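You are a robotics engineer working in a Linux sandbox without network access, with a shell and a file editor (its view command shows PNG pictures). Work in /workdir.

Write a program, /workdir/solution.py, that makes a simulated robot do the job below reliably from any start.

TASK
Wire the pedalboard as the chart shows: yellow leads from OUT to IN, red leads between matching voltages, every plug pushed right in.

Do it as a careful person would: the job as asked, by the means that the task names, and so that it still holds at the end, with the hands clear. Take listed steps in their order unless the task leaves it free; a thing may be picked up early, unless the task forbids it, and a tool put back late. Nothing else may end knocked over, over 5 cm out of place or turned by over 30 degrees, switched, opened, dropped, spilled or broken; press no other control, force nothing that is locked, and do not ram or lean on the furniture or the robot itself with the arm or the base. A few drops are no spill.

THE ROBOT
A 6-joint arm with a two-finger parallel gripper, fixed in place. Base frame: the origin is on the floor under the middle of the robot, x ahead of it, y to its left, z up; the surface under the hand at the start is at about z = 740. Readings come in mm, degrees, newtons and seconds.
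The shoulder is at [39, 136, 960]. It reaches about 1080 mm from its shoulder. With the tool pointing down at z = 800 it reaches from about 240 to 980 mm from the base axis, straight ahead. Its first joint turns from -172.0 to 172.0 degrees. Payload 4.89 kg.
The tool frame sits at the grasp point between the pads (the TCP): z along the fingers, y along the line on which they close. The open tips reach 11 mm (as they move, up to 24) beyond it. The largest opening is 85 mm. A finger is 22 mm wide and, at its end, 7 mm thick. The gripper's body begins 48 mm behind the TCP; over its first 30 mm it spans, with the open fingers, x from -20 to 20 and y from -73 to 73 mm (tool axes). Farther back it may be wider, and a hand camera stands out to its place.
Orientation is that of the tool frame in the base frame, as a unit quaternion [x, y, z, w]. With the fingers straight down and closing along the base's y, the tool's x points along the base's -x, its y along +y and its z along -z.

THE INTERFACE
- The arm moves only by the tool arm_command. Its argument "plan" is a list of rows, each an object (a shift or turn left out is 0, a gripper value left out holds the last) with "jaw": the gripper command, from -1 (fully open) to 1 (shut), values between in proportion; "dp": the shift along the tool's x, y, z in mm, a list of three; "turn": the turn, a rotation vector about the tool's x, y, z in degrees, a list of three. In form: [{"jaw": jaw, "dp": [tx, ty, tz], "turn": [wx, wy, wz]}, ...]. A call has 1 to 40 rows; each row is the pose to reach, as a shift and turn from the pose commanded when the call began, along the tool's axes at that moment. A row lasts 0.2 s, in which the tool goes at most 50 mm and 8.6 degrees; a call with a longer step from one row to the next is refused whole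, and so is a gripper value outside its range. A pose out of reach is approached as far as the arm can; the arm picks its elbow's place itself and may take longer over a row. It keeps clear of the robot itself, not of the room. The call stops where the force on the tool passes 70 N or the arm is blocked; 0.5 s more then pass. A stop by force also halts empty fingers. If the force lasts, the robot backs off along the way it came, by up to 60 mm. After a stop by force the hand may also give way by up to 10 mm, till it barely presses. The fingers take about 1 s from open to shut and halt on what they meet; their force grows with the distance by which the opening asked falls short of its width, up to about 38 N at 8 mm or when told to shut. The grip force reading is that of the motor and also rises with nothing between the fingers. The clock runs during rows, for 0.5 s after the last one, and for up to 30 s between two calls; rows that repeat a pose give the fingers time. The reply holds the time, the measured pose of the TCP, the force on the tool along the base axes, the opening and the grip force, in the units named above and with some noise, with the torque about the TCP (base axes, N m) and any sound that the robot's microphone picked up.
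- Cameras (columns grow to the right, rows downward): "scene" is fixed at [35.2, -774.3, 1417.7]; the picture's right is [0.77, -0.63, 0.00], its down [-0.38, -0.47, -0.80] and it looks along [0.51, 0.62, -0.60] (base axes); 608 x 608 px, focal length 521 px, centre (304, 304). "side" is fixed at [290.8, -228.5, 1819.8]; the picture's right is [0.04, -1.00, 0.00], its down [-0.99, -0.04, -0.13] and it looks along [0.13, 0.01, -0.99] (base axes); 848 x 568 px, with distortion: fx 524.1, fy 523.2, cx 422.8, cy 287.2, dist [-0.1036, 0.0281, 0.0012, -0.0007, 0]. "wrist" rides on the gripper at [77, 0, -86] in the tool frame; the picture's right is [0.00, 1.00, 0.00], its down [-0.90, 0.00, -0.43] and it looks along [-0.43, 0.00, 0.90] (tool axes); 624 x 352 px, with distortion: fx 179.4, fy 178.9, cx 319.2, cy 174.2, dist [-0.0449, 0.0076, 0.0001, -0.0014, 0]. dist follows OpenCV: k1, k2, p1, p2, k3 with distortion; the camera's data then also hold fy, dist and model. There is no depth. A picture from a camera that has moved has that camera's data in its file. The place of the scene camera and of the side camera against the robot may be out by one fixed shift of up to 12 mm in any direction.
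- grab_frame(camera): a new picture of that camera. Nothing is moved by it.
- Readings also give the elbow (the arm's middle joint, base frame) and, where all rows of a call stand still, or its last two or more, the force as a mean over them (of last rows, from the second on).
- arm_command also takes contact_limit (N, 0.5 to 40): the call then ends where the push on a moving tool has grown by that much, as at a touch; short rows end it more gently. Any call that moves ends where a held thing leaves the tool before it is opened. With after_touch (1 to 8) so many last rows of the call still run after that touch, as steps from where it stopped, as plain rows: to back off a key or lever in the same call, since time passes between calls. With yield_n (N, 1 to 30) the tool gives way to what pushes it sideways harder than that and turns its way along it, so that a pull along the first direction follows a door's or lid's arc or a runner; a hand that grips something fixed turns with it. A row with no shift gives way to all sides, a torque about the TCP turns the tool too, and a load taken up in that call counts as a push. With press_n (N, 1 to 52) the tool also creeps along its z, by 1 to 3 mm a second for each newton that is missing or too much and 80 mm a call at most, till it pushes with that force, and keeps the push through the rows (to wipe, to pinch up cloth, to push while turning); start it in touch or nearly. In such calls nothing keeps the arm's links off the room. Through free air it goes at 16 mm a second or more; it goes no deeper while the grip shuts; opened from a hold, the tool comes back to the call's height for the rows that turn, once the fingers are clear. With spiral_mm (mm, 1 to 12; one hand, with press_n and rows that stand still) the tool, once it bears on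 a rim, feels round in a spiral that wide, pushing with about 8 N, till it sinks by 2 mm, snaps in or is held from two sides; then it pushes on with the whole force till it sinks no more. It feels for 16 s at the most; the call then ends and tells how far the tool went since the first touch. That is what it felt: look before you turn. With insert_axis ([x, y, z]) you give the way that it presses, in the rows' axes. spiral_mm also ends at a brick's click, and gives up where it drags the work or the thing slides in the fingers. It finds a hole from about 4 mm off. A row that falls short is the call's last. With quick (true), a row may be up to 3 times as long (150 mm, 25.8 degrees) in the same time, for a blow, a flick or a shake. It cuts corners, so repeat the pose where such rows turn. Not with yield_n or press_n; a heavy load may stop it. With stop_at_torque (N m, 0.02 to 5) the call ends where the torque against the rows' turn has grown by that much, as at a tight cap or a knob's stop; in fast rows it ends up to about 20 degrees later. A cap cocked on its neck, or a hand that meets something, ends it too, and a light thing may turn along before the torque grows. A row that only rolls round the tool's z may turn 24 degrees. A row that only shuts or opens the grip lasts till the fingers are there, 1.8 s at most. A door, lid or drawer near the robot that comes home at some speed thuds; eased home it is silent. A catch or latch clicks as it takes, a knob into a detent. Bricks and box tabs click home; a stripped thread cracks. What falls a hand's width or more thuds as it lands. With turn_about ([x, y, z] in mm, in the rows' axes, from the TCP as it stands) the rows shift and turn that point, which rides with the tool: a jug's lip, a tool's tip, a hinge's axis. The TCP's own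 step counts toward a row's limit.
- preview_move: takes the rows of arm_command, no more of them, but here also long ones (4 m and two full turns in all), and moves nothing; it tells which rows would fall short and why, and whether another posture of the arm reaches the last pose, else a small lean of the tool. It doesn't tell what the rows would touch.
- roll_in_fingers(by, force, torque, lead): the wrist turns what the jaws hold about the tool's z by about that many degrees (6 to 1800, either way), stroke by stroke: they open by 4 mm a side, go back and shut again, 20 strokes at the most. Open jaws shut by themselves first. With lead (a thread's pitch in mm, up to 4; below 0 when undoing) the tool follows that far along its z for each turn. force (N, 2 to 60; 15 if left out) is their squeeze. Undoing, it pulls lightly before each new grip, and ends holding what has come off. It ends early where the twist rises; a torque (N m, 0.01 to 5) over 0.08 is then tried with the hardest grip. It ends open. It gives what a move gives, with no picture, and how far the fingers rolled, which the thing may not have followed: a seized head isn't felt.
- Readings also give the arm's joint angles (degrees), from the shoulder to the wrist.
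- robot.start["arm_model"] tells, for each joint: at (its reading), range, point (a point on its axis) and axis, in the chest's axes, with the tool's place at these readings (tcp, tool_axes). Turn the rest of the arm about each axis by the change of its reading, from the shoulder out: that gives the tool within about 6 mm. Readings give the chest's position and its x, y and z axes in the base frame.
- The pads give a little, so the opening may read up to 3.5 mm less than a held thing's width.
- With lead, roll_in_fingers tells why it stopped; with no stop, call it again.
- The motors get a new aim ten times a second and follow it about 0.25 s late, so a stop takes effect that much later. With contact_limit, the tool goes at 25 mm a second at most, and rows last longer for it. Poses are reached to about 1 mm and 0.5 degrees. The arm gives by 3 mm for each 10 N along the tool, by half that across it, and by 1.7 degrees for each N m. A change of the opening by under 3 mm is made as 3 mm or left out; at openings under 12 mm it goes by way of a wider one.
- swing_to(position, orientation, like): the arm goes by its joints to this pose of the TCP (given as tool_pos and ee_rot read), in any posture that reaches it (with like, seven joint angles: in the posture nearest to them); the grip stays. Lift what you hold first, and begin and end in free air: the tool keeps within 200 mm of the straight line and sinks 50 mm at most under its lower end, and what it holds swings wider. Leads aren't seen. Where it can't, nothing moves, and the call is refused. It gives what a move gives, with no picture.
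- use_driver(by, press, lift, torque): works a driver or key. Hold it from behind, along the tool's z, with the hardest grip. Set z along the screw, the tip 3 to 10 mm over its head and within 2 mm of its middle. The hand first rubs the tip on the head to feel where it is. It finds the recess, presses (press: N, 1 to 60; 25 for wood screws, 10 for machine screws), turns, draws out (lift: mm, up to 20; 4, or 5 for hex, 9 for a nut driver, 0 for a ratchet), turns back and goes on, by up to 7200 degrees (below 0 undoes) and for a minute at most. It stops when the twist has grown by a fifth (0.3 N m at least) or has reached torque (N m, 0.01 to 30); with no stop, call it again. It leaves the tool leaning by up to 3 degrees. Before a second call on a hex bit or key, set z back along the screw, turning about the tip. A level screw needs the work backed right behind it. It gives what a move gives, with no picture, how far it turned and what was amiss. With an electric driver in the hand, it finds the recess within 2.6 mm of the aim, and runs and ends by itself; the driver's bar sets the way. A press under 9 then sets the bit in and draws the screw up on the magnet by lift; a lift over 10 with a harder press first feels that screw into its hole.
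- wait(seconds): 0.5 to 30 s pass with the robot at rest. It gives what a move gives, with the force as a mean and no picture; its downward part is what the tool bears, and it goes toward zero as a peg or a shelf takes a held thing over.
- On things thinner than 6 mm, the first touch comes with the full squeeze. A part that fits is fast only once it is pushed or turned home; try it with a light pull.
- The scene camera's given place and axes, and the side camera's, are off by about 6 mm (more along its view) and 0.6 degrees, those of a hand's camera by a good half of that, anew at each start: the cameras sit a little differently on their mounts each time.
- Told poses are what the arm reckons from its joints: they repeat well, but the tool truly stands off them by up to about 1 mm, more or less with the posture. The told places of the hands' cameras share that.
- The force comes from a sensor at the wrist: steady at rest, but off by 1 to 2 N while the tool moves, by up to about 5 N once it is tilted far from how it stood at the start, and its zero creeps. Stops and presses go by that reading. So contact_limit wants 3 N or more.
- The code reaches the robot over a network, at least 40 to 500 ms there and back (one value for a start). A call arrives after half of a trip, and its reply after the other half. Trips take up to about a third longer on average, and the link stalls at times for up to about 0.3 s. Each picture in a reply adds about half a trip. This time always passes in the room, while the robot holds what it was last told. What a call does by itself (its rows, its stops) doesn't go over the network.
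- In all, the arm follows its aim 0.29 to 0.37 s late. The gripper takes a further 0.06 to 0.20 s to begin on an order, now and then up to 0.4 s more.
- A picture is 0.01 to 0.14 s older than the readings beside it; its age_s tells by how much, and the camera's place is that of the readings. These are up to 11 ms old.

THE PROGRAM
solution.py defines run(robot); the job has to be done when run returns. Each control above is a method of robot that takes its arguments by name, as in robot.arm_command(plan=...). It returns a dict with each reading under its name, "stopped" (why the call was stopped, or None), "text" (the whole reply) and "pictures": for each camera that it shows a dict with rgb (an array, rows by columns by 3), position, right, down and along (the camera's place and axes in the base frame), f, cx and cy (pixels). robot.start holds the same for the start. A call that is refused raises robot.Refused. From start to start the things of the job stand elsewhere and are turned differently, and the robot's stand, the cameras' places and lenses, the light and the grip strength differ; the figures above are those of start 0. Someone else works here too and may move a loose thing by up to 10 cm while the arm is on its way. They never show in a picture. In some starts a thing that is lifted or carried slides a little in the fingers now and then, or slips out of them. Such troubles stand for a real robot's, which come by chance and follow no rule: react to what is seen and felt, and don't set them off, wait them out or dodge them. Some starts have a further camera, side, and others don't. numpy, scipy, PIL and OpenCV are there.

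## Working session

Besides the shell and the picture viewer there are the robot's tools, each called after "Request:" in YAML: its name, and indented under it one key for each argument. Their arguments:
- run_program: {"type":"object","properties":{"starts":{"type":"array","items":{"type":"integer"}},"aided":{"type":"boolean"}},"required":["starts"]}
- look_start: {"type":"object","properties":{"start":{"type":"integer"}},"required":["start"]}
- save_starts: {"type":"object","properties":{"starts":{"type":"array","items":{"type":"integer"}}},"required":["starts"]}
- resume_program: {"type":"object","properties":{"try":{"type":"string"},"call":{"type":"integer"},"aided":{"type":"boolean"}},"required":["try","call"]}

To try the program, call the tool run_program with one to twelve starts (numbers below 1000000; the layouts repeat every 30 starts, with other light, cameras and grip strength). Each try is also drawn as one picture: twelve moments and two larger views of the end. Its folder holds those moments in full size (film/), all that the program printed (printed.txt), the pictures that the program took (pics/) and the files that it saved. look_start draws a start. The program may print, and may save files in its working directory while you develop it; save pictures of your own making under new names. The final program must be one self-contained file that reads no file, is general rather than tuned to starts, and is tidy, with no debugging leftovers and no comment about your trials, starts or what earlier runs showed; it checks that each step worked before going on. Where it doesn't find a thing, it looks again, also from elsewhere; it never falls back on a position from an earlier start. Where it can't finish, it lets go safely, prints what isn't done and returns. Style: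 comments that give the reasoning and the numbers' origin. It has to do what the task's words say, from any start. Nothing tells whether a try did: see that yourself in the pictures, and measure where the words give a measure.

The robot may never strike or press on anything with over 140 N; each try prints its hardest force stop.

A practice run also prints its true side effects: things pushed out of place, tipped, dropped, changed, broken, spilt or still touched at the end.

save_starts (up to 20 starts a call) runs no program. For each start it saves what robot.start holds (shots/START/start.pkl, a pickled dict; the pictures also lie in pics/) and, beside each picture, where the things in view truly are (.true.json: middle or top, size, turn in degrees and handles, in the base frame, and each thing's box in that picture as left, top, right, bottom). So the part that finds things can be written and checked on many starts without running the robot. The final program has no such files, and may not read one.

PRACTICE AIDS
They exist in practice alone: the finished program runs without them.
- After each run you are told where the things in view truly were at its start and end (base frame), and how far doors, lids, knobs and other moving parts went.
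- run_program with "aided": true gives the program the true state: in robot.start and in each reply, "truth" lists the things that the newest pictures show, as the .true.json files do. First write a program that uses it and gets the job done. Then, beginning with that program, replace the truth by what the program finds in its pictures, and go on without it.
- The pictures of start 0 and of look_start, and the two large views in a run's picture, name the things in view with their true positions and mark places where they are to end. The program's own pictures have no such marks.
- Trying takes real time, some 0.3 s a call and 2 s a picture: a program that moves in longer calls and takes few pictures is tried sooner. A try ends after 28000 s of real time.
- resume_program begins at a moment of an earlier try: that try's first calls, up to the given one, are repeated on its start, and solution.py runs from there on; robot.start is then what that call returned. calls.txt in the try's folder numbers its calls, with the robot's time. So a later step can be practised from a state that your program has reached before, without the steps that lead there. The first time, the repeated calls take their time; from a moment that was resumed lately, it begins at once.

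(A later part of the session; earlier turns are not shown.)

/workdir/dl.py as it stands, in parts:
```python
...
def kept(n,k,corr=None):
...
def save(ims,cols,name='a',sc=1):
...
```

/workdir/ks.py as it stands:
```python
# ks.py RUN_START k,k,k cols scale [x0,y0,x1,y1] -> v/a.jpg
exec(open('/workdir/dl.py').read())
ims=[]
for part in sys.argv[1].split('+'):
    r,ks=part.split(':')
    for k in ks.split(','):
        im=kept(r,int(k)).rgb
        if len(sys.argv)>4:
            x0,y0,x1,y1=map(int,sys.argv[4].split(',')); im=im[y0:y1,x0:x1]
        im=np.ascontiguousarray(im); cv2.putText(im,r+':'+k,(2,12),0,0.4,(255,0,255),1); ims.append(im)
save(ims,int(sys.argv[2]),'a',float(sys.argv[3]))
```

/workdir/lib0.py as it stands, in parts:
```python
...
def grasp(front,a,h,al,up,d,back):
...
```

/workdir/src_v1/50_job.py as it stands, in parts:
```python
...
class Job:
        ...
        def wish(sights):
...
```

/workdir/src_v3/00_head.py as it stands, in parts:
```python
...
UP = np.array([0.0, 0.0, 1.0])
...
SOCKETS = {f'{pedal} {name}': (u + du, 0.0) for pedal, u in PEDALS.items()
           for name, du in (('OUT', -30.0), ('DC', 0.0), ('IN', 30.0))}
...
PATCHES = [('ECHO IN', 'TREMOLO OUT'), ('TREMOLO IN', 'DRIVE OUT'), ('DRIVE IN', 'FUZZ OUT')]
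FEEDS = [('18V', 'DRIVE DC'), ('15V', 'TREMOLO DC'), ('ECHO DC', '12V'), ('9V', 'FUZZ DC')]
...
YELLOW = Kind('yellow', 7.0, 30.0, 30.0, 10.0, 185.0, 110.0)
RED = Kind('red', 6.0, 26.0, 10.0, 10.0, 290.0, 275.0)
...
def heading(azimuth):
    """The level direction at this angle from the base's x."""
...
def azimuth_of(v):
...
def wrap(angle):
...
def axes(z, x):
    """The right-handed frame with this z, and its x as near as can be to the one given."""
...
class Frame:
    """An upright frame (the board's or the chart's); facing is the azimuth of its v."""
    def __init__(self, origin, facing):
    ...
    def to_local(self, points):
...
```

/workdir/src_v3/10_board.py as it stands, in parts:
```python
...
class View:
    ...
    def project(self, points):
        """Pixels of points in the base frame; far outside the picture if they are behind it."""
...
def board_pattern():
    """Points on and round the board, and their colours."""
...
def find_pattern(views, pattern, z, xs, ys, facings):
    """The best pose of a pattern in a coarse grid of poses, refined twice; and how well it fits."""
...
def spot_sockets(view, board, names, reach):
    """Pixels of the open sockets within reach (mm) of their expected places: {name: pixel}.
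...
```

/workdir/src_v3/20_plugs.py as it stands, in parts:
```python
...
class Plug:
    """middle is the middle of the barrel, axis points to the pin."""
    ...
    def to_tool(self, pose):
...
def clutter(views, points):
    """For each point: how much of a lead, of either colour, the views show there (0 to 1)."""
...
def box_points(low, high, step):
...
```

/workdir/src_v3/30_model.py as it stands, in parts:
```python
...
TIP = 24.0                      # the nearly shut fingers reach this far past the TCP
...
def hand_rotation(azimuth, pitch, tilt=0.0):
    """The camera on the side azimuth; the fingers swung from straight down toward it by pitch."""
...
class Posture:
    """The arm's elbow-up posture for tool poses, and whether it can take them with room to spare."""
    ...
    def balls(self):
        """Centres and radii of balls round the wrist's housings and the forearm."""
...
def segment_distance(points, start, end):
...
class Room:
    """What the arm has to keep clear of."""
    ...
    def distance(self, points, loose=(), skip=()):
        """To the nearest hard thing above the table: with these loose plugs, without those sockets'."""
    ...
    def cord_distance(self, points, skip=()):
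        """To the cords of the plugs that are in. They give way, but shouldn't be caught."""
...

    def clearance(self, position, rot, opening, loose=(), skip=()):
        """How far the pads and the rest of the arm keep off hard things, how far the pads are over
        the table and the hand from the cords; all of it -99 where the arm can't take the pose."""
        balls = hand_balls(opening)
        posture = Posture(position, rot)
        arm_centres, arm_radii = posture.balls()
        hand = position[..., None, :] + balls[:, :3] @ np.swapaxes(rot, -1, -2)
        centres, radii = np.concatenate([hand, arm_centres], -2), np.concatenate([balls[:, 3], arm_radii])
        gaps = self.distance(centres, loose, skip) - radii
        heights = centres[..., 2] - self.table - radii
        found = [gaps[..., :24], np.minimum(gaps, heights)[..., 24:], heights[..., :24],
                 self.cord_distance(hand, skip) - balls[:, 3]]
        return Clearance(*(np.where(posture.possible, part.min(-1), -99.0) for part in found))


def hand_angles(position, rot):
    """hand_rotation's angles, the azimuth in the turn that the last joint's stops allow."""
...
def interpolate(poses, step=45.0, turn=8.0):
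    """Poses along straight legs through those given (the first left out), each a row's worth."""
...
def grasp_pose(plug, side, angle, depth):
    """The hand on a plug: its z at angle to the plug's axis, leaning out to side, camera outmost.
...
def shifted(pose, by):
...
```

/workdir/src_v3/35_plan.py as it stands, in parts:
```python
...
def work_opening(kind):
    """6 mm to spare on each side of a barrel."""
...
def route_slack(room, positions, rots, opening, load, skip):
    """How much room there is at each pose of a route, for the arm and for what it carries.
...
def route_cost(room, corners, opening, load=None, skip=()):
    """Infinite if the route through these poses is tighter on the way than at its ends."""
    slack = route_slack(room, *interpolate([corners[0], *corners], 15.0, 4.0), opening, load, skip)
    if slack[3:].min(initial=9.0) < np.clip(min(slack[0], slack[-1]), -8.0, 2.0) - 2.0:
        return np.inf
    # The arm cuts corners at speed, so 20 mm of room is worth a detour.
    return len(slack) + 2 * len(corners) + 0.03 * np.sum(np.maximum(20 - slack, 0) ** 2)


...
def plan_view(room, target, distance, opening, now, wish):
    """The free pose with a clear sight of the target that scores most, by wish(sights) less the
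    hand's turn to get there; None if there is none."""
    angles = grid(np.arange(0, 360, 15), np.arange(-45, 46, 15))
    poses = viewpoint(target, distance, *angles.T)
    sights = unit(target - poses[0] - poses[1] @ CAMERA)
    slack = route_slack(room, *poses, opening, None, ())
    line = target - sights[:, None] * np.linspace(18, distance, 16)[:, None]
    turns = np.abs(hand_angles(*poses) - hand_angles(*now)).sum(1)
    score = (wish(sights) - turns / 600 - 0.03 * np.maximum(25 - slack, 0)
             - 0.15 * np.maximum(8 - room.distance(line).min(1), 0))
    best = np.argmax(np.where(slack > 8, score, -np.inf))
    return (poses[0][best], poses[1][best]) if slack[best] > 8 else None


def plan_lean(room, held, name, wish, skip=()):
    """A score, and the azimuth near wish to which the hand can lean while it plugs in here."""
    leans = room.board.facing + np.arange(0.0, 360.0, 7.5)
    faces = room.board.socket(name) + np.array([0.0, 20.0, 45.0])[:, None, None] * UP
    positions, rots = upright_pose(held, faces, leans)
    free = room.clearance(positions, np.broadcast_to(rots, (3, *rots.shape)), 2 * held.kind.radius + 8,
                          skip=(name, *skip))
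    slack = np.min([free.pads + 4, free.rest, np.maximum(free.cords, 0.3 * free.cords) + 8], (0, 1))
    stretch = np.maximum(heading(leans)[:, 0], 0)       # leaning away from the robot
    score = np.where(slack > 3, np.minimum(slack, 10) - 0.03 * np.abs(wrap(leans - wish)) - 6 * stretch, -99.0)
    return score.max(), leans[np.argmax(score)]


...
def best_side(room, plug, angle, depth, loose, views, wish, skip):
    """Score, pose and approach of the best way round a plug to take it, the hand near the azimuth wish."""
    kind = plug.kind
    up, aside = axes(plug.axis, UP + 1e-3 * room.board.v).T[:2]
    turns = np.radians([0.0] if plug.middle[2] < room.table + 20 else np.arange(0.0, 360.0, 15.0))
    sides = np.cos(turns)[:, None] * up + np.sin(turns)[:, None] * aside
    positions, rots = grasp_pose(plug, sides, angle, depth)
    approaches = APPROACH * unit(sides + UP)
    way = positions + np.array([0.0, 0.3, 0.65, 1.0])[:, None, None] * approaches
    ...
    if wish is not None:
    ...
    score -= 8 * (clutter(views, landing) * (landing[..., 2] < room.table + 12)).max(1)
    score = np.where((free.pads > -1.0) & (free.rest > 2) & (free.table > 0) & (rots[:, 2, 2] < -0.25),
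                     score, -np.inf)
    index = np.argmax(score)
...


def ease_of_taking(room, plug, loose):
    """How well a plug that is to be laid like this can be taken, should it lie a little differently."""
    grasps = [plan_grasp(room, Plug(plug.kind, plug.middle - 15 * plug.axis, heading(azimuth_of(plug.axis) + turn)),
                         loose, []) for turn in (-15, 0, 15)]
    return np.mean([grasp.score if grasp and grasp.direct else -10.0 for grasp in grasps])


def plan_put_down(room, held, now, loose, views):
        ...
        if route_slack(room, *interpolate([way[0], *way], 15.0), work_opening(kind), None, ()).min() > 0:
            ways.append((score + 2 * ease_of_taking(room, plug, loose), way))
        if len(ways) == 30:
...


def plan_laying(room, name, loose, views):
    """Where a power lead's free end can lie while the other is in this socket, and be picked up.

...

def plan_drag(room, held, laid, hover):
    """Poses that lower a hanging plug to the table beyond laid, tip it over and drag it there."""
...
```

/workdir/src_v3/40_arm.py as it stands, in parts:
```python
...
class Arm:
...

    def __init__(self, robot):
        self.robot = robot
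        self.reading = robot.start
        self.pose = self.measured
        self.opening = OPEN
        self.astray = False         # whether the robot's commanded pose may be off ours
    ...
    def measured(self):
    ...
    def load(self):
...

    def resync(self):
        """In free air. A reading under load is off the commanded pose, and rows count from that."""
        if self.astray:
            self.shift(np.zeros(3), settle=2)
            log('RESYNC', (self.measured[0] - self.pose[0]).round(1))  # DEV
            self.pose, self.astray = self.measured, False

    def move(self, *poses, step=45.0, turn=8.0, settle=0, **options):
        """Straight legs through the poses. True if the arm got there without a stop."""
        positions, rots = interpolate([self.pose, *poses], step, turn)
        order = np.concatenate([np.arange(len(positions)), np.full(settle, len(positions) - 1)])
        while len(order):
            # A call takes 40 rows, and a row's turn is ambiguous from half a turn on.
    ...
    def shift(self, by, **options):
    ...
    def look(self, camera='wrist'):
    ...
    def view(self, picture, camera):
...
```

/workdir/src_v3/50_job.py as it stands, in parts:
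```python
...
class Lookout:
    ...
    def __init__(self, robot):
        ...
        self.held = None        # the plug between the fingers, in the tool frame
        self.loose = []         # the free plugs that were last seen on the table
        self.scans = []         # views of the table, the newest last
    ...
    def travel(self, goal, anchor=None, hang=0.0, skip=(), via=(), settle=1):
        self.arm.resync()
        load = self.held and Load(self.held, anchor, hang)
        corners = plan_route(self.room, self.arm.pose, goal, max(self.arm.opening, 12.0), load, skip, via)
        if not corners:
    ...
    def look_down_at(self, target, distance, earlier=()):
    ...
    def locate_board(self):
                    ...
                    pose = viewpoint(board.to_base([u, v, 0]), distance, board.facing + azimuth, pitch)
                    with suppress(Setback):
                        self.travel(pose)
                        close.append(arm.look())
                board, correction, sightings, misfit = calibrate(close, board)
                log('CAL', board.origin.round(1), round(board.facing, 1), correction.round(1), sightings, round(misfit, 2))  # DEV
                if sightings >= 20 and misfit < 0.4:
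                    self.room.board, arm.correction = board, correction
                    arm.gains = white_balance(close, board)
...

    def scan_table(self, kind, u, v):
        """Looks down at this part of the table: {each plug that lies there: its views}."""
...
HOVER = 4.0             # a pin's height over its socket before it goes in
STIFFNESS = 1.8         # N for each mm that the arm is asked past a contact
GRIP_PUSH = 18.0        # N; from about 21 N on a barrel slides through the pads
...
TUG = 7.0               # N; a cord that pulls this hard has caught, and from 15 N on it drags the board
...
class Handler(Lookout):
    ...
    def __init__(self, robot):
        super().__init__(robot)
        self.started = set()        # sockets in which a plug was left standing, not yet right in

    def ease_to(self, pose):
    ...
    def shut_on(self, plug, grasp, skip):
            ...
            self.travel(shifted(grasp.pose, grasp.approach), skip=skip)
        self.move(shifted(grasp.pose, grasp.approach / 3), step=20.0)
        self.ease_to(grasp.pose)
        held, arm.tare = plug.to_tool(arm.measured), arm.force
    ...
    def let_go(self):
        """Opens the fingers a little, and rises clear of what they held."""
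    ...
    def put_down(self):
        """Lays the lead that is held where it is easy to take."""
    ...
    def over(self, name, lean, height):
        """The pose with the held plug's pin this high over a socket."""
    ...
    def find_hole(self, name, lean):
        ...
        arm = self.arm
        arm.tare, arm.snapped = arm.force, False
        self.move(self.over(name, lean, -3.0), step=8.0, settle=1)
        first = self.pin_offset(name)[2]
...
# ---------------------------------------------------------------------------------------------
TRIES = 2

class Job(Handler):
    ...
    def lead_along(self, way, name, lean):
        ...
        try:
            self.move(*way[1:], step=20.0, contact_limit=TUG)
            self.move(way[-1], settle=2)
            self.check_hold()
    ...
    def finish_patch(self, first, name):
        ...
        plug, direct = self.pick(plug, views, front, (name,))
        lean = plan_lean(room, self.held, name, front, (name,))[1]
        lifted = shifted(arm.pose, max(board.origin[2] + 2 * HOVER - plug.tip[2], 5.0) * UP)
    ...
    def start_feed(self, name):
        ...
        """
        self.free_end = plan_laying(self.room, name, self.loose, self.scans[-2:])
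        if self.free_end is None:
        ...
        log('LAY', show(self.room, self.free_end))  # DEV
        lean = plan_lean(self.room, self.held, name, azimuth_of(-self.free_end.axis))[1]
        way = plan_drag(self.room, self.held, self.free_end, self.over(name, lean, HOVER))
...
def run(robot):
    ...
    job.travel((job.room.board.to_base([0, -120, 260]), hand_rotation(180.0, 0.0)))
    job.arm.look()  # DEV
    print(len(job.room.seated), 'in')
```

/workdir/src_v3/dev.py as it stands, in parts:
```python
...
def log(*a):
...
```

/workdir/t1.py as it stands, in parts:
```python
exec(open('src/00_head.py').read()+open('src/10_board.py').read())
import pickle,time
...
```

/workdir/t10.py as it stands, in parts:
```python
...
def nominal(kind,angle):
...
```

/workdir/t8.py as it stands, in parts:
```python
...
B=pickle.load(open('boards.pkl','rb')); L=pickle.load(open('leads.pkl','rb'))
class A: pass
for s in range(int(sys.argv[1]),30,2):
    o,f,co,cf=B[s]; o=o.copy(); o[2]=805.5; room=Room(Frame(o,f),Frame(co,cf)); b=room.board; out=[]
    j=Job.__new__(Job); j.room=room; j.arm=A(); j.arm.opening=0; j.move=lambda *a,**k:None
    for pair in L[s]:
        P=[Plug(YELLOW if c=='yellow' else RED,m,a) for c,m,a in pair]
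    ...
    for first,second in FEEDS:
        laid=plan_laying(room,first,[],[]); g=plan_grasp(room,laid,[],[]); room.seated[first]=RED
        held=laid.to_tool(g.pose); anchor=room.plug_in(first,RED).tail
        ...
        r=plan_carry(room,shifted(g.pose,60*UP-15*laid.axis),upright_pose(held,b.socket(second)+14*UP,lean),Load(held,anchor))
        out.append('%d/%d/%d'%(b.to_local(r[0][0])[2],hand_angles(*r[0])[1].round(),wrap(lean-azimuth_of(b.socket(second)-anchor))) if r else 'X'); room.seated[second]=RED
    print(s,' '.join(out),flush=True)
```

View /workdir/v/a.jpg

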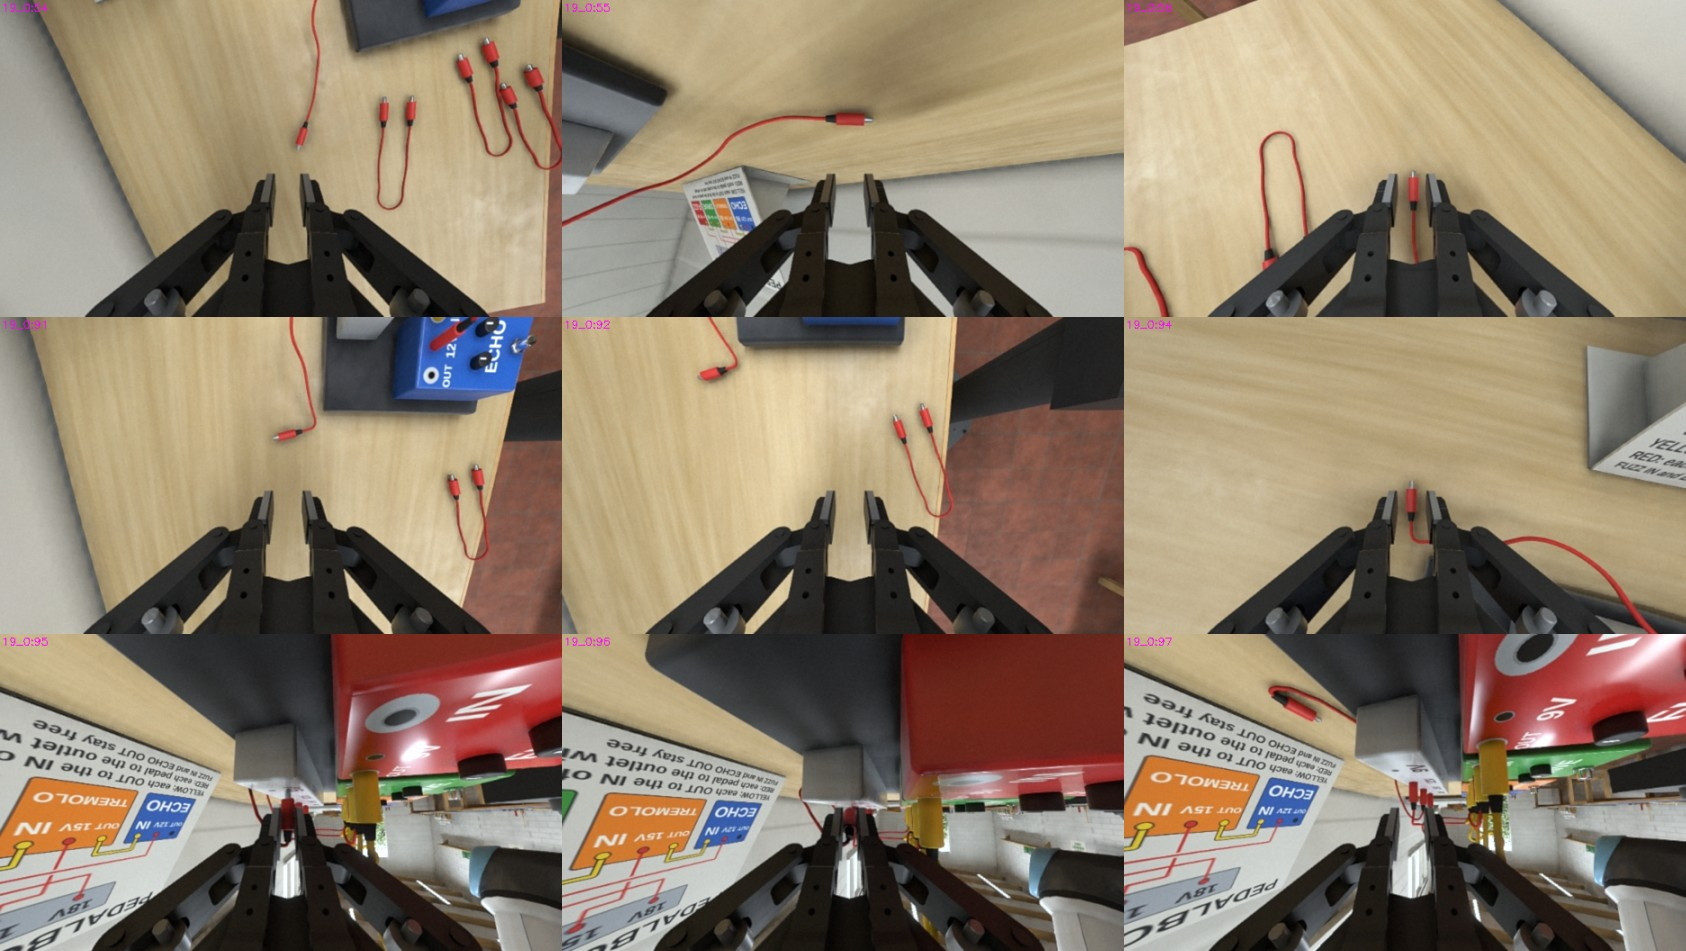

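```bash
cd /workdir; python3 lg.py 19_25 | grep -v "HOLD 0\|HOLD -0\|FIT\|PARTNER" | tail -32 | cut -c1-150; python3 lg.py 19_13 | grep -B9 -A3 SETBACK | cut -c1-150; grep -h "^LAY" runs/019_start*/log.txt | tr '\n' ' ' | sed 's/ -59.5//g; s/ el0 q1.00//g'
```

```text
k92 c354 GRASP 10.1 [111.  54.   0.] 36.0 True err [ 0.4 -0.9  0.3] at [-366.  -12.  -60.] tilt 90
k93 c363 PROBE -1.1 -3.5 [2.3 2.4 7.7]
k93 c364 PUSH 4.9 [-0.1  1.1 10.3] True
k93 c365 PUSH 5.8 [-1.5  1.  20.4] True
k94 c369 STANDING 12V -0.375 -0.3 1.01 err [ 0.6 -0.2  0.1] at [29. 77. 13.] tilt 1
k95 c372 SCAN red -298 128 [(-288 147 -59.5 az241 el0 q0.98), (-308 110 -59.5 az242 el0 q0.97)]
k97 c377 GRASP 7.4 [61. 35.  0.] 125.0 False
k97 c383 PUT (-379 45 -57.6 az300 el0 q1.00)
k98 c388 SCAN red -343 77 [(-381 50 -59.5 az262 el0 q1.03)]
k99 c390 SCAN red -340 -40 [(-381 50 -59.5 az261 el0 q1.00)]
k101 c394 GRASP 7.2 [260.  35.  -0.] 55.0 True
k101 c397 LAY (330 77 -59.5 az270 el0 q1.00)
k102 c403 PROBE -1.2 -3.4 [-0.1  0.8  4.9]
k102 c404 PUSH 6.4 [ 1.2  0.2 10.8] True
k102 c405 PUSH 7.8 [-0.   1.9 20.5] True
k103 c409 STANDING 9V -0.375 -0.3 0.81
k104 c412 SCAN red 330 77 []
k106 c416 BOARD red 90 0 []
k108 c420 BOARD red 0 30 []
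k110 c424 BOARD red 180 30 []
k111 c426 SCAN red 300 0 []
k112 c428 SCAN red 90 190 []
k113 c430 SCAN red 90 -170 []
k113 c430 SETBACK (9V, FUZZ DC) the free end of the lead in 9V was not found
k115 c436 SCAN red 330 77 []
k117 c440 BOARD red 90 0 []
k119 c444 BOARD red 0 30 []
k121 c448 BOARD red 180 30 []
k122 c450 SCAN red 300 0 []
k123 c452 SCAN red 90 190 []
k124 c454 SCAN red 90 -170 []
k124 c454 SETBACK (9V, FUZZ DC) the free end of the lead in 9V was not found
k51 c192 PUT (440 -90 -56.7 az30 el-0 q1.00)
k52 c197 SCAN yellow 389 -95 [(479 -172 -58.5 az5 el0 q1.03)]
k53 c199 SCAN yellow 340 -40 []
k54 c201 FIT 2 (479 -171 -58.5 az5 el4 q1.02)
k55 c204 FIT 3 (478 -171 -58.8 az6 el4 q1.01)
k55 c204 GRASP 12.9 [ 9. 58.  0.] 36.0 True err [0.7 0.4 0.1] at [ 477. -162.  -58.] tilt 90
k56 c210 HOLD -1.875 true: out 8.5 up 3.6 tilt 49
k56 c210 PARTNER [  31.   69. -109.] (130 70 23.2 az260 el-82 q0.92) err [-0.8 -7.3  5.5] at [132.  77.   8.] tilt 14
k57 c212 HOLD None true: out 8.4 up 2.1 tilt 49
k57 c212 SETBACK (DRIVE IN, FUZZ OUT) the plug sits askew in the fingers
k58 c221 RESYNC [0.  0.  0.2]
k59 c223 SCAN yellow 340 -40 [(326 -90 -58.5 az359 el0 q1.01), (255 -115 -58.5 az23 el0 q1.00)]
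k60 c225 FIT 2 (326 -88 -59.3 az358 el0 q0.99)
--
k117 c467 PRESS 7.1
k117 c468 PUSH 0.0 [-2.5 -0.5  7.2] False
k117 c469 PUSH 0.1 [-2.6 -0.9 14.4] False
k117 c470 PUSH 3.3 [-0.7  0.  16.8] True
k118 c474 STANDING 9V -1.875 -0.2 0.97 err [-0.3  0.   0.1] at [90. 77. 15.] tilt 3
k119 c477 SCAN red 330 77 [(346 85 -59.5 az273 el0 q1.03)]
k120 c479 FIT 2 (345 85 -60.5 az275 el-2 q1.02)
k121 c481 FIT 3 (345 85 -60.4 az273 el1 q1.03)
k121 c481 GRASP 7.3 [276.  35.  -0.] 55.0 True err [-0.3 -0.8 -0.3] at [345.  86. -59.] tilt 90
k121 c490 SETBACK (9V, FUZZ DC) a move ended early (stopped in row 40: the force on the tool changed by as much as was asked; the commanded pose now l
k122 c495 RESYNC [ 0.6  0.9 -0.6]
k123 c497 SCAN red 343 86 [(340 98 -59.5 az246 el0 q1.02)]
k124 c499 FIT 2 (340 98 -60.8 az244 el2 q1.01)
LAY (-280 223 az53) LAY (-220 223 az53) LAY (-390 62 az75) LAY (-100 223 az53) LAY (-260 247 az45) LAY (-220 223 az52) LAY (-390 62 az75) LAY (330 77 az270) LAY (-330 77 az90) LAY (-238 197 az60) LAY (-396 31 az83) LAY (-100 223 az53) LAY (-330 77 az90) LAY (-238 197 az60) LAY (-390 -62 az105) LAY (330 77 az270) 
```

```bash
cd /workdir; python3 lg.py 19_13 121 122 -t | cut -c1-130 | head -14; python3 ks.py 19_25:98,99,101,102,104,110+19_13:52,56,122 3 0.9
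```

```text
k121 c481 FIT 3 (345 85 -60.4 az273 el1 q1.03)
k121 c481 GRASP 7.3 [276.  35.  -0.] 55.0 True err [-0.3 -0.8 -0.3] at [345.  86. -59.] tilt 90
   c482 t1081 2r  p [749.8, -516.0, 781.7] F [-0.2, -0.5, -2.4] w 23.9 e1.4/0.26
   c483 t1083 4r {'contact_limit': 8.0} p [749.7, -516.0, 766.8] F [-0.3, -1.0, -2.5] w 23.9 e1.5/0.11
   c484 t1085 2r  p [749.6, -516.0, 766.8] F [-0.5, -1.0, -2.6] w 12.1 e1.5/0.17
   c485 t1112 40r {'contact_limit': 7.0} p [644.2, -364.4, 928.7] F [-1.2, -0.6, 3.4] w 12.1 e0.0/0.00 ["stopped in row 40: the fo
   c486 t1122 40r  p [751.4, -513.9, 768.5] F [-0.2, -0.6, -3.4] w 12.1 e1.6/0.46
   c487 t1123 1r  p [751.5, -513.9, 768.5] F [-0.2, -0.4, -3.3] w 12.1 e1.7/0.46
   c488 t1125 2r  p [751.4, -513.9, 768.5] F [-0.2, -0.3, -3.3] w 25.7 e1.6/0.46
   c489 t1126 1r  p [751.5, -513.7, 788.4] F [-0.8, -0.7, -4.0] w 25.7 e1.9/0.46
   c490 t1127 1r  p [750.0, -500.5, 818.9] F [-0.5, -0.6, -3.7] w 25.7 e1.3/0.47
k121 c490 SETBACK (9V, FUZZ DC) a move ended early (stopped in row 40: the force on the tool changed by as much as was asked; the 
   c492 t1129 2r  p [750.1, -500.4, 818.9] F [-0.5, -0.7, -3.6] w 25.7 e1.4/0.47
   c493 t1130 1r  p [749.7, -500.2, 838.6] F [-0.8, -0.9, -3.7] w 25.7 e1.5/0.46
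(951, 1686, 3)
```

View /workdir/v/a.jpg

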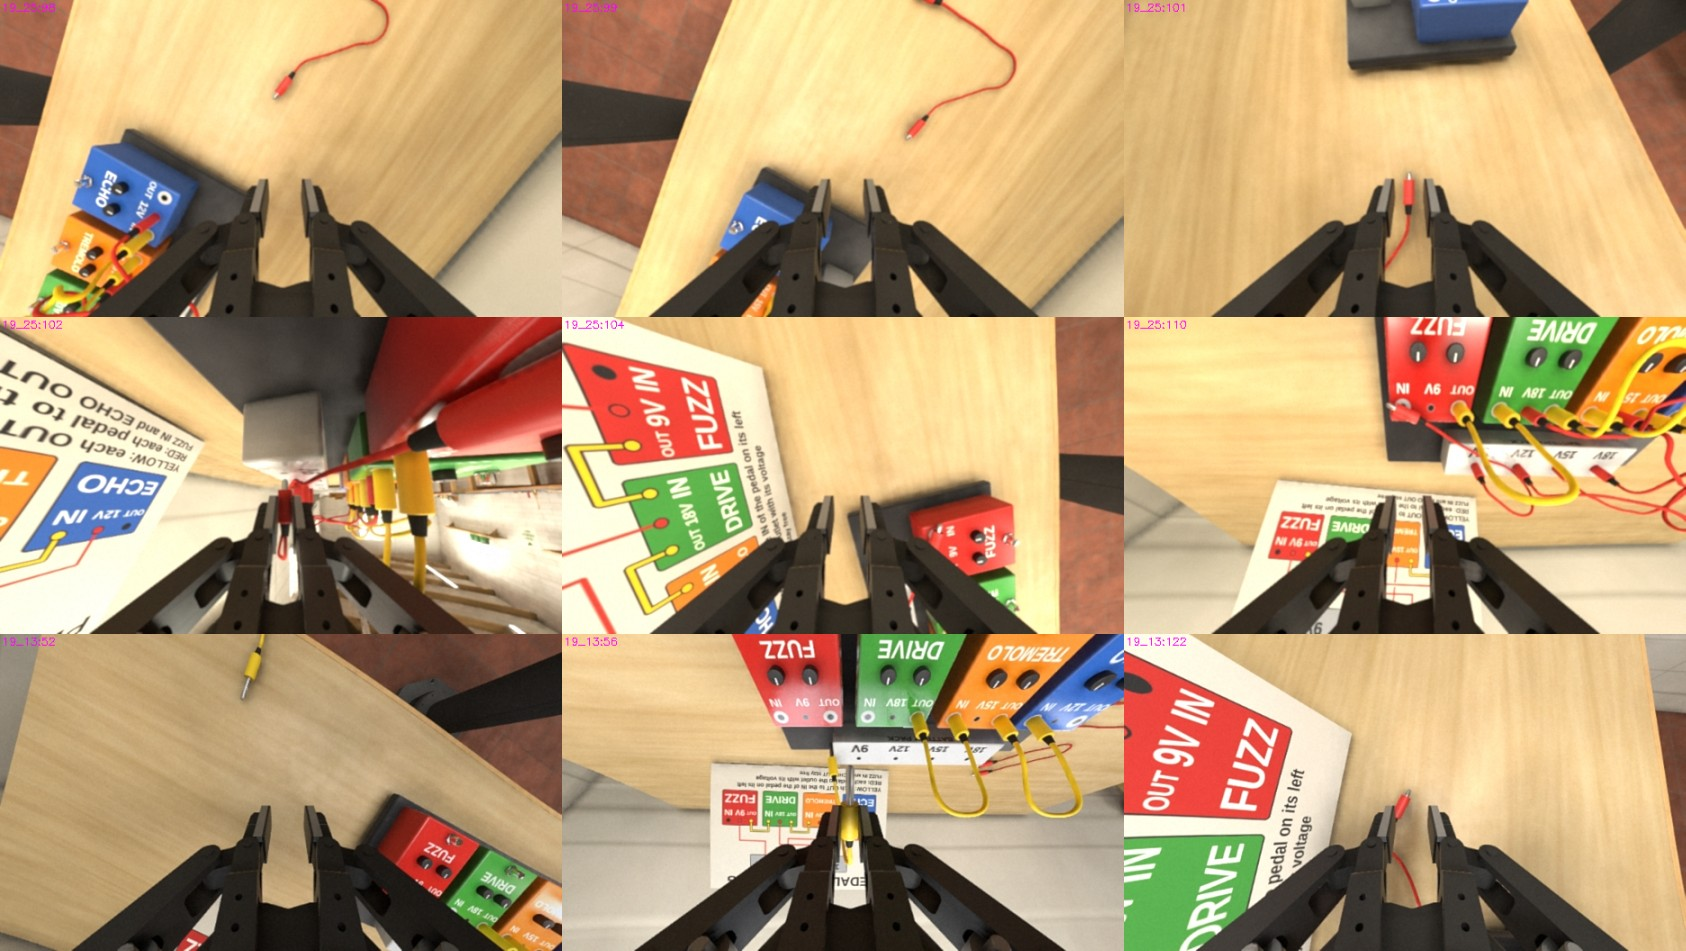

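```bash
cd /workdir
for s in 0 2 13 25; do echo $s; python3 lg.py 19_$s | grep -B1 "leant" | cut -c1-110| head -3; done; cat > t11.py <<'E'
exec(open('dl.py').read())
B=pickle.load(open('boards.pkl','rb'))
o,f,co,cf=B[0]; o[2]=805.5; room=Room(Frame(o,f),Frame(co,cf)); room.seated={n:YELLOW for p in PATCHES for n in p}; room.seated['18V']=RED
P=Posture(np.array([721.,131,765.7]),hand_rotation(58,42))
for t in np.linspace(0,1,9):
    c=P.forearm_end+t*(P.elbow-P.forearm_end); print(round(t,2),room.board.to_local(c).round(),room.cord_distance(c[None]).round(),room.distance(c[None]).round())
print(room.board.to_local(P.balls()[0]).round())
E
python3 t11.py
```

```text
0
k56 c211 GRASP 8.3 [58. 42.  0.] 48.0 True
   c212 t358 2r  p [721.1, 131.0, 780.5] F [-1.1, 2.0, 1.5] w 23.5 e0.5/0.34 ['the forearm leant on something,
   c213 t360 5r {'contact_limit': 8.0} p [721.0, 131.2, 765.7] F [-0.4, 1.5, 0.8] w 23.5 e0.7/0.34 ['the forea
2
k89 c318 GRASP 8.3 [60. 42.  0.] 48.0 True err [0.1 0.4 0.3] at [-253.  206.  -60.] tilt 90
   c320 t572 5r {'contact_limit': 8.0} p [933.3, 93.1, 766.1] F [1.7, 0.0, 2.4] w 24.0 e1.1/0.35 ['the forearm
   c321 t574 2r  p [933.0, 92.8, 766.4] F [0.8, -0.6, 3.6] w 11.5 e1.3/0.15 ['the forearm leant on something, 
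13
25
k66 c244 GRASP 10.1 [96. 54.  0.] 36.0 True
   c246 t397 4r {'contact_limit': 8.0} p [746.7, 322.8, 764.7] F [0.7, -0.3, -1.0] w 23.6 e0.8/0.36 ['the fore
   c247 t399 2r  p [746.6, 322.8, 764.9] F [0.9, -0.2, -1.2] w 11.5 e1.0/0.27 ['the forearm leant on something
0.0 [-51. -14. 113.] [26.] [79.]
0.12 [-56. -35. 157.] [50.] [125.]
0.25 [-61. -56. 201.] [93.] [172.]
0.38 [-66. -77. 245.] [141.] [220.]
0.5 [-70. -98. 289.] [189.] [268.]
0.62 [ -75. -120.  333.] [237.] [314.]
0.75 [ -80. -141.  377.] [286.] [360.]
0.88 [ -85. -162.  421.] [335.] [407.]
1.0 [ -90. -183.  465.] [383.] [454.]
[[-175.   14.  113.]
 [-113.    0.  113.]
 [-164.   61.  127.]
 [ -51.  -14.  113.]
 [ -59.  -48.  184.]
 [ -69.  -90.  272.]]
```

```bash
cd /workdir; ls runs/019_start2/k*.pkl | tail -1; ls runs/019_start13/k*.pkl | tail -1; python3 - <<'E'
exec(open('dl.py').read())
ims=[kept('19_2',117).rgb[60:260,180:460],kept('19_25',108).rgb[20:220,170:450],kept('19_25',106).rgb[20:220,170:450]]
for s in (2,13,25):
    f=sorted(glob.glob(f'runs/019_start{s}/film/*'))[-1]; im=cv2.imread(f)[...,::-1]; print(im.shape); ims.append(cv2.resize(im[170:370,170:450],(280,200)))
save(ims,3,'a',2.2)
E
```

```text
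runs/019_start2/k117.pkl
runs/019_start13/k131.pkl
(400, 640, 3)
(400, 640, 3)
(400, 640, 3)
(880, 1848, 3)
```

View /workdir/v/a.jpg

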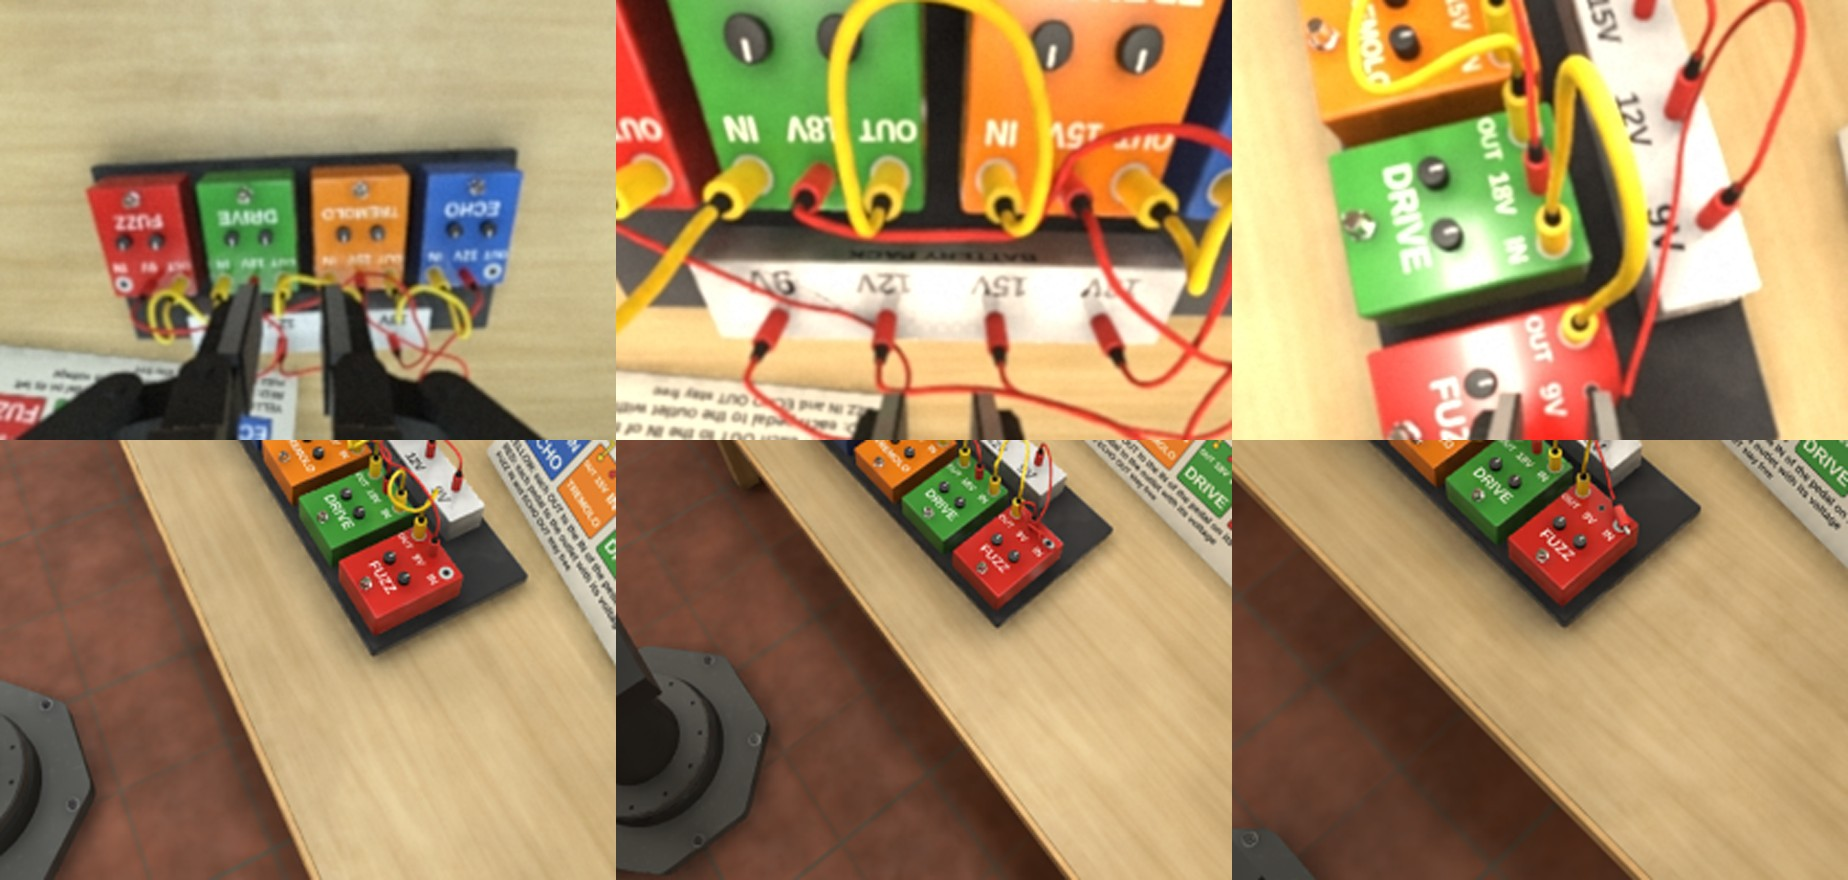

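```bash
cd /workdir; cat > ed.py <<'E'
def sub(f,a,b,n=1):
    f='src/'+f; s=open(f).read(); assert s.count(a)>=1,(f,a); open(f,'w').write(s.replace(a,b,n))
def between(f,a,b,new):
    f='src/'+f; s=open(f).read(); i=s.index(a); j=s.index(b,i) if b else len(s); open(f,'w').write(s[:i]+new+s[j:])
H,B,P,M,L,A,J='00_head.py','10_board.py','20_plugs.py','30_model.py','35_plan.py','40_arm.py','50_job.py'
E
python3 - <<'E'
from ed import *
sub(J,"STIFFNESS = 1.8         # N for each mm that the arm is asked past a contact","STIFFNESS = 2.9         # N for each mm that the arm is asked past a contact")
sub(M,"self.cord_distance(hand, skip) - balls[:, 3]]","self.cord_distance(centres, skip) - radii]")
sub(M,'''    def clearance(self''','''    def tangle(self, points):
        """How deep the points are in the space where finished power leads may stand in loops."""
        depth = np.zeros(points.shape[:-1])
        for pair in FEEDS:
            if all(name in self.seated for name in pair):
                ends = [self.board.socket(name) + 70 * UP for name in pair]
                depth = np.maximum(depth, 90 - segment_distance(points, *ends))
        return depth

    def clearance(self''')
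sub(L,'''    slack = route_slack(room, *interpolate([corners[0], *corners], 15.0, 4.0), opening, load, skip)
''','''    positions, rots = interpolate([corners[0], *corners], 15.0, 4.0)
    slack = route_slack(room, positions, rots, opening, load, skip)
''')
sub(L,"return len(slack) + 2 * len(corners) + 0.03 * np.sum(np.maximum(20 - slack, 0) ** 2)","""return (len(slack) + 2 * len(corners) + 0.03 * np.sum(np.maximum(20 - slack, 0) ** 2)
            + 0.1 * room.tangle(positions + TIP * rots[..., 2]).sum())""")
sub(L,"score = (wish(sights) - turns / 600 - 0.03 * np.maximum(25 - slack, 0)","score = (wish(sights) - turns / 600 - 0.03 * np.maximum(25 - slack, 0) - 0.03 * room.tangle(poses[0])")
sub(L,"score = np.where((free.pads > -1.0) & (free.rest > 2) & (free.table > 0) & (rots[:, 2, 2] < -0.25),\n                     score, -np.inf)",
"score = np.where((free.pads > -1.0) & (free.rest > 2) & (free.table > 0) & (free.cords > -20)\n                     & (rots[:, 2, 2] < -0.25), score, -np.inf)")
sub(L,'''def ease_of_taking(room, plug, loose):
    """How well a plug that is to be laid like this can be taken, should it lie a little differently."""''','''def ease_of_taking(room, plug, loose, spread):
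    """How well a plug that is to be laid like this can be taken, should its cord turn it by spread."""''')
sub(L,"for turn in (-15, 0, 15)]","for turn in (-spread, 0, spread)]")
sub(L,"2 * ease_of_taking(room, plug, loose), way","2 * ease_of_taking(room, plug, loose, 35), way")
between(L,"def plan_laying(","def plan_drag(",'''def plan_laying(room, name, loose, views, held=None):
    """Where a power lead's free end can lie while the other is in this socket, and be picked up.

    Dragged behind the plug that is held, it comes to lie 240 mm away, pointing away. The cord
    has to leave the hand at its back, so the hand must be able to lean the other way.
    """
    socket, best = room.board.socket(name), None
    for away in heading(room.board.facing + np.arange(0.0, 360.0, 7.5)):
        plug = Plug(RED, np.append((socket + 240 * away)[:2], room.table + RED.radius), away)
        spot = plug.middle + box_points((-40, -20, 0), (70, 20, 0), 4) @ axes(UP, away).T
        cord = socket + np.linspace(15, 150, 20)[:, None] * away + 35 * UP
        # Nearer the robot than the pedals, the table may end.
        if (room.board.to_local(spot)[:, 1].min() < -110 or room.distance(spot).min() < 5
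                or min(room.distance(cord).min(), room.cord_distance(cord).min()) < 6):
            continue
        room_to_lean = plan_lean(room, held, name, azimuth_of(-away), 60)[0] if held else 0.0
        score = ease_of_taking(room, plug, loose, 15) - 60 * clutter(views, spot).mean() + 0.5 * room_to_lean
        if room_to_lean > -50 and (best is None or score > best[0]):
            best = score, plug
    return best and best[1]


''')
sub(L,'''def plan_lean(room, held, name, wish, skip=()):
    """A score, and the azimuth near wish to which the hand can lean while it plugs in here."""
    leans = room.board.facing + np.arange(0.0, 360.0, 7.5)
''','''def plan_lean(room, held, name, wish, spread=75, skip=()):
    """A score (-99 if it can't be done), and the azimuth near wish to which the hand can lean
    while it plugs in here."""
    leans = wish + np.arange(-spread, spread + 1, 7.5)
''')
sub(J,"plan_lean(room, self.held, name, front, (name,))[1]","plan_lean(room, self.held, name, front, skip=(name,))[1]")
sub(J,"plan_laying(self.room, name, self.loose, self.scans[-2:])","plan_laying(self.room, name, self.loose, self.scans[-2:], self.held)")
sub(J,"plan_lean(self.room, self.held, name, azimuth_of(-self.free_end.axis))[1]","plan_lean(self.room, self.held, name, azimuth_of(-self.free_end.axis), 60)[1]")
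between(A,"    def resync(","    def move(",'''    def resync(self):
        """In free air: counts from where the tool is, which takes out the arm's 1 mm of error.

        After a stop our commanded pose may be off the robot's, turn and all.
        """
        if self.astray:
            self.shift(np.zeros(3), settle=2)
            log('RESYNC', (self.measured[0] - self.pose[0]).round(1))  # DEV
        self.pose = self.measured if self.astray else (self.measured[0], self.pose[1])
        self.astray = False

''')
sub(J,"""        arm.tare, arm.snapped = arm.force, False
        self.move(self.over(name, lean, -3.0), step=8.0, settle=1)""","""        arm.resync()
        arm.tare, arm.snapped = arm.force, False
        self.move(self.over(name, lean, HOVER), self.over(name, lean, -3.0), step=8.0, settle=1)""")
sub(J,"""        self.move(shifted(grasp.pose, grasp.approach / 3), step=20.0)
""","""        arm.resync()
        self.move(shifted(grasp.pose, grasp.approach / 3), step=20.0)
""")
sub(J,"""            self.move(*way[1:], step=20.0, contact_limit=TUG)
""","""            for pose in way[1:]:        # leg by leg, as the force reading drifts with the hand's tilt
                self.move(pose, step=20.0, contact_limit=TUG)
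""")
sub(J,"TRIES = 2","TRIES = 4")
sub(J,'''    def scan_table(self''','''    def relocate_board(self):
        """Follows a board that has been pushed, by the jacks at its two ends, which stay open."""
        room, ends = self.room, ('ECHO OUT', 'FUZZ IN')
        views = [self.look_down_at(room.board.socket(name), 260.0) for name in ends]
        x, y, z = room.board.origin
        span = np.arange(-120.0, 121.0, 12.0)
        rough = find_pattern(views, board_pattern(), z, x + span, y + span, room.board.facing + span[::2] / 5)[0]
        names = [name for name in SOCKETS if name not in room.seated and name not in self.started]
        sightings = [(name, pixel, view) for view in views
                     for name, pixel in spot_sockets(view, rough, names, 8).items()]
        if not sightings or np.ptp([SOCKETS[name][0] for name, _, _ in sightings]) < 150:
            return

        def misfit(values):
            board = Frame([*values[:2], z], values[2])
            return np.concatenate([view.project(board.socket(name)) - pixel for name, pixel, view in sightings])

        x, y, facing = least_squares(misfit, [*rough.origin[:2], rough.facing], loss='soft_l1', f_scale=0.5).x
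        board = Frame([x, y, z], facing)
        log('BOARD AT', (board.origin - room.board.origin).round(1), round(facing - room.board.facing, 2), len(sightings), (rough.origin - board.origin).round(1))  # DEV
        if max(np.linalg.norm(board.socket(name) - room.board.socket(name)) for name in ends) > 1.5:
            room.board = board

    def scan_table(self''')
sub(J,"""    def __init__(self, robot):
        super().__init__(robot)
        self.started = set()        # sockets in which a plug was left standing, not yet right in

""","")
sub(J,"""        self.loose = []         # the free""","""        self.started = set()    # sockets in which a plug was left standing, not yet right in
        self.loose = []         # the free""")
sub(J,"""            with suppress(Setback):
                self.put_down()
                return
        self.let_go()
""","""            with suppress(Setback):
                self.put_down()
        if self.arm.opening < work_opening(RED):
            self.let_go()
        with suppress(Setback):
            self.relocate_board()
""")
sub(J,"""    job.arm.look()  # DEV
""","""    job.arm.look()  # DEV
    job.relocate_board()  # DEV
""")
E
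./build.sh d_none.py; sed -i 's/plan_laying(room,first,\[\],\[\])/plan_laying(room,first,[],[],nominal(RED,36))/' t8.py; python3 - <<'E'
s=open('t8.py').read()
s=s.replace("class A: pass","class A: pass\ndef nominal(kind,angle):\n    p=Plug(kind,np.array([600.,0,750]),np.array([1.,0,0])); return p.to_tool(grasp_pose(p,UP,angle,kind.radius-.7))")
s=s.replace("for pair in L[s]:","for pair in (L[s] if len(sys.argv)>2 else []):")
s=s.replace("out.append('%d/%d/%d'%(b.to_local(r[0][0])[2],hand_angles(*r[0])[1].round(),wrap(","out.append('L%d a%d %d/%d/%d |'%((azimuth_of(laid.axis)-f)%360,90-hand_angles(*g.pose)[1]+.5,b.to_local(r[0][0])[2],hand_angles(*r[0])[1].round(),wrap(")
open('t8.py','w').write(s)
E
(python3 t8.py 0 > o0.txt 2>&1 & python3 t8.py 1 > o1.txt 2>&1; wait); cat o0.txt o1.txt
```

```text
0 L90 a48 255/10/-52 | X L67 a42 255/10/-22 | X
2 L90 a55 255/10/-45 | X L67 a42 255/10/-22 | L60 a72 255/0/30 |
4 L90 a48 255/10/-52 | L75 a55 255/10/0 | L67 a42 255/10/-22 | L60 a72 255/10/30 |
6 L90 a55 255/10/-45 | X L67 a48 255/10/-15 | L300 a72 255/10/30 |
8 L90 a55 255/10/-45 | X L67 a48 255/10/-22 | L247 a55 255/10/-7 |
10 L82 a48 255/10/-52 | L75 a55 255/10/15 | L67 a42 255/10/-22 | L60 a55 255/10/-7 |
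12 L90 a48 255/10/-52 | X L67 a42 255/10/-22 | X
Traceback (most recent call last):
  File "/workdir/t8.py", line 27, in <module>
    held=laid.to_tool(g.pose); anchor=room.plug_in(first,RED).tail
                      ^^^^^^
AttributeError: 'NoneType' object has no attribute 'pose'
1 L90 a55 255/10/-45 | X L67 a42 255/10/-22 | X
3 L90 a55 255/10/-45 | X L67 a48 255/10/-22 | L247 a55 255/0/-7 |
5 L105 a55 255/10/-45 | L30 a55 255/10/0 | L105 a42 255/10/-15 | L255 a55 255/10/-7 |
7 L90 a48 255/10/-52 | X L67 a42 255/10/-22 | X
9 L90 a55 255/10/-45 | X L67 a42 255/10/-22 | X
11 L90 a55 255/10/-45 | X L67 a42 255/10/-22 | L60 a72 255/10/30 |
13 L90 a48 255/10/-52 | L75 a55 255/10/0 | L67 a42 255/10/-22 | X
15 L90 a48 255/10/-52 | L75 a55 255/10/0 | L67 a42 255/10/-22 | L60 a72 255/0/30 |
17 L90 a48 255/10/-52 | L75 a55 255/10/0 | L67 a42 255/10/-22 | X
19 L97 a55 255/10/-45 | L22 a55 255/10/0 | L105 a42 255/10/-22 | L292 a72 255/10/30 |
21 L105 a55 255/10/-45 | L30 a55 255/10/0 | L105 a42 255/10/-15 | L315 a55 255/10/-7 |
23 L105 a55 255/10/-45 | X L105 a42 255/10/-22 | L247 a55 255/10/-7 |
25 L29 a55 255/10/-45 | L29 a55 255/10/0 | L105 a42 255/10/-22 | L247 a55 255/10/-7 |
27 L90 a48 255/10/-52 | X L67 a42 255/10/-22 | X
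29 L97 a55 255/10/-45 | L30 a55 255/10/0 | L105 a42 255/10/-22 | L247 a55 255/10/-7 |
```

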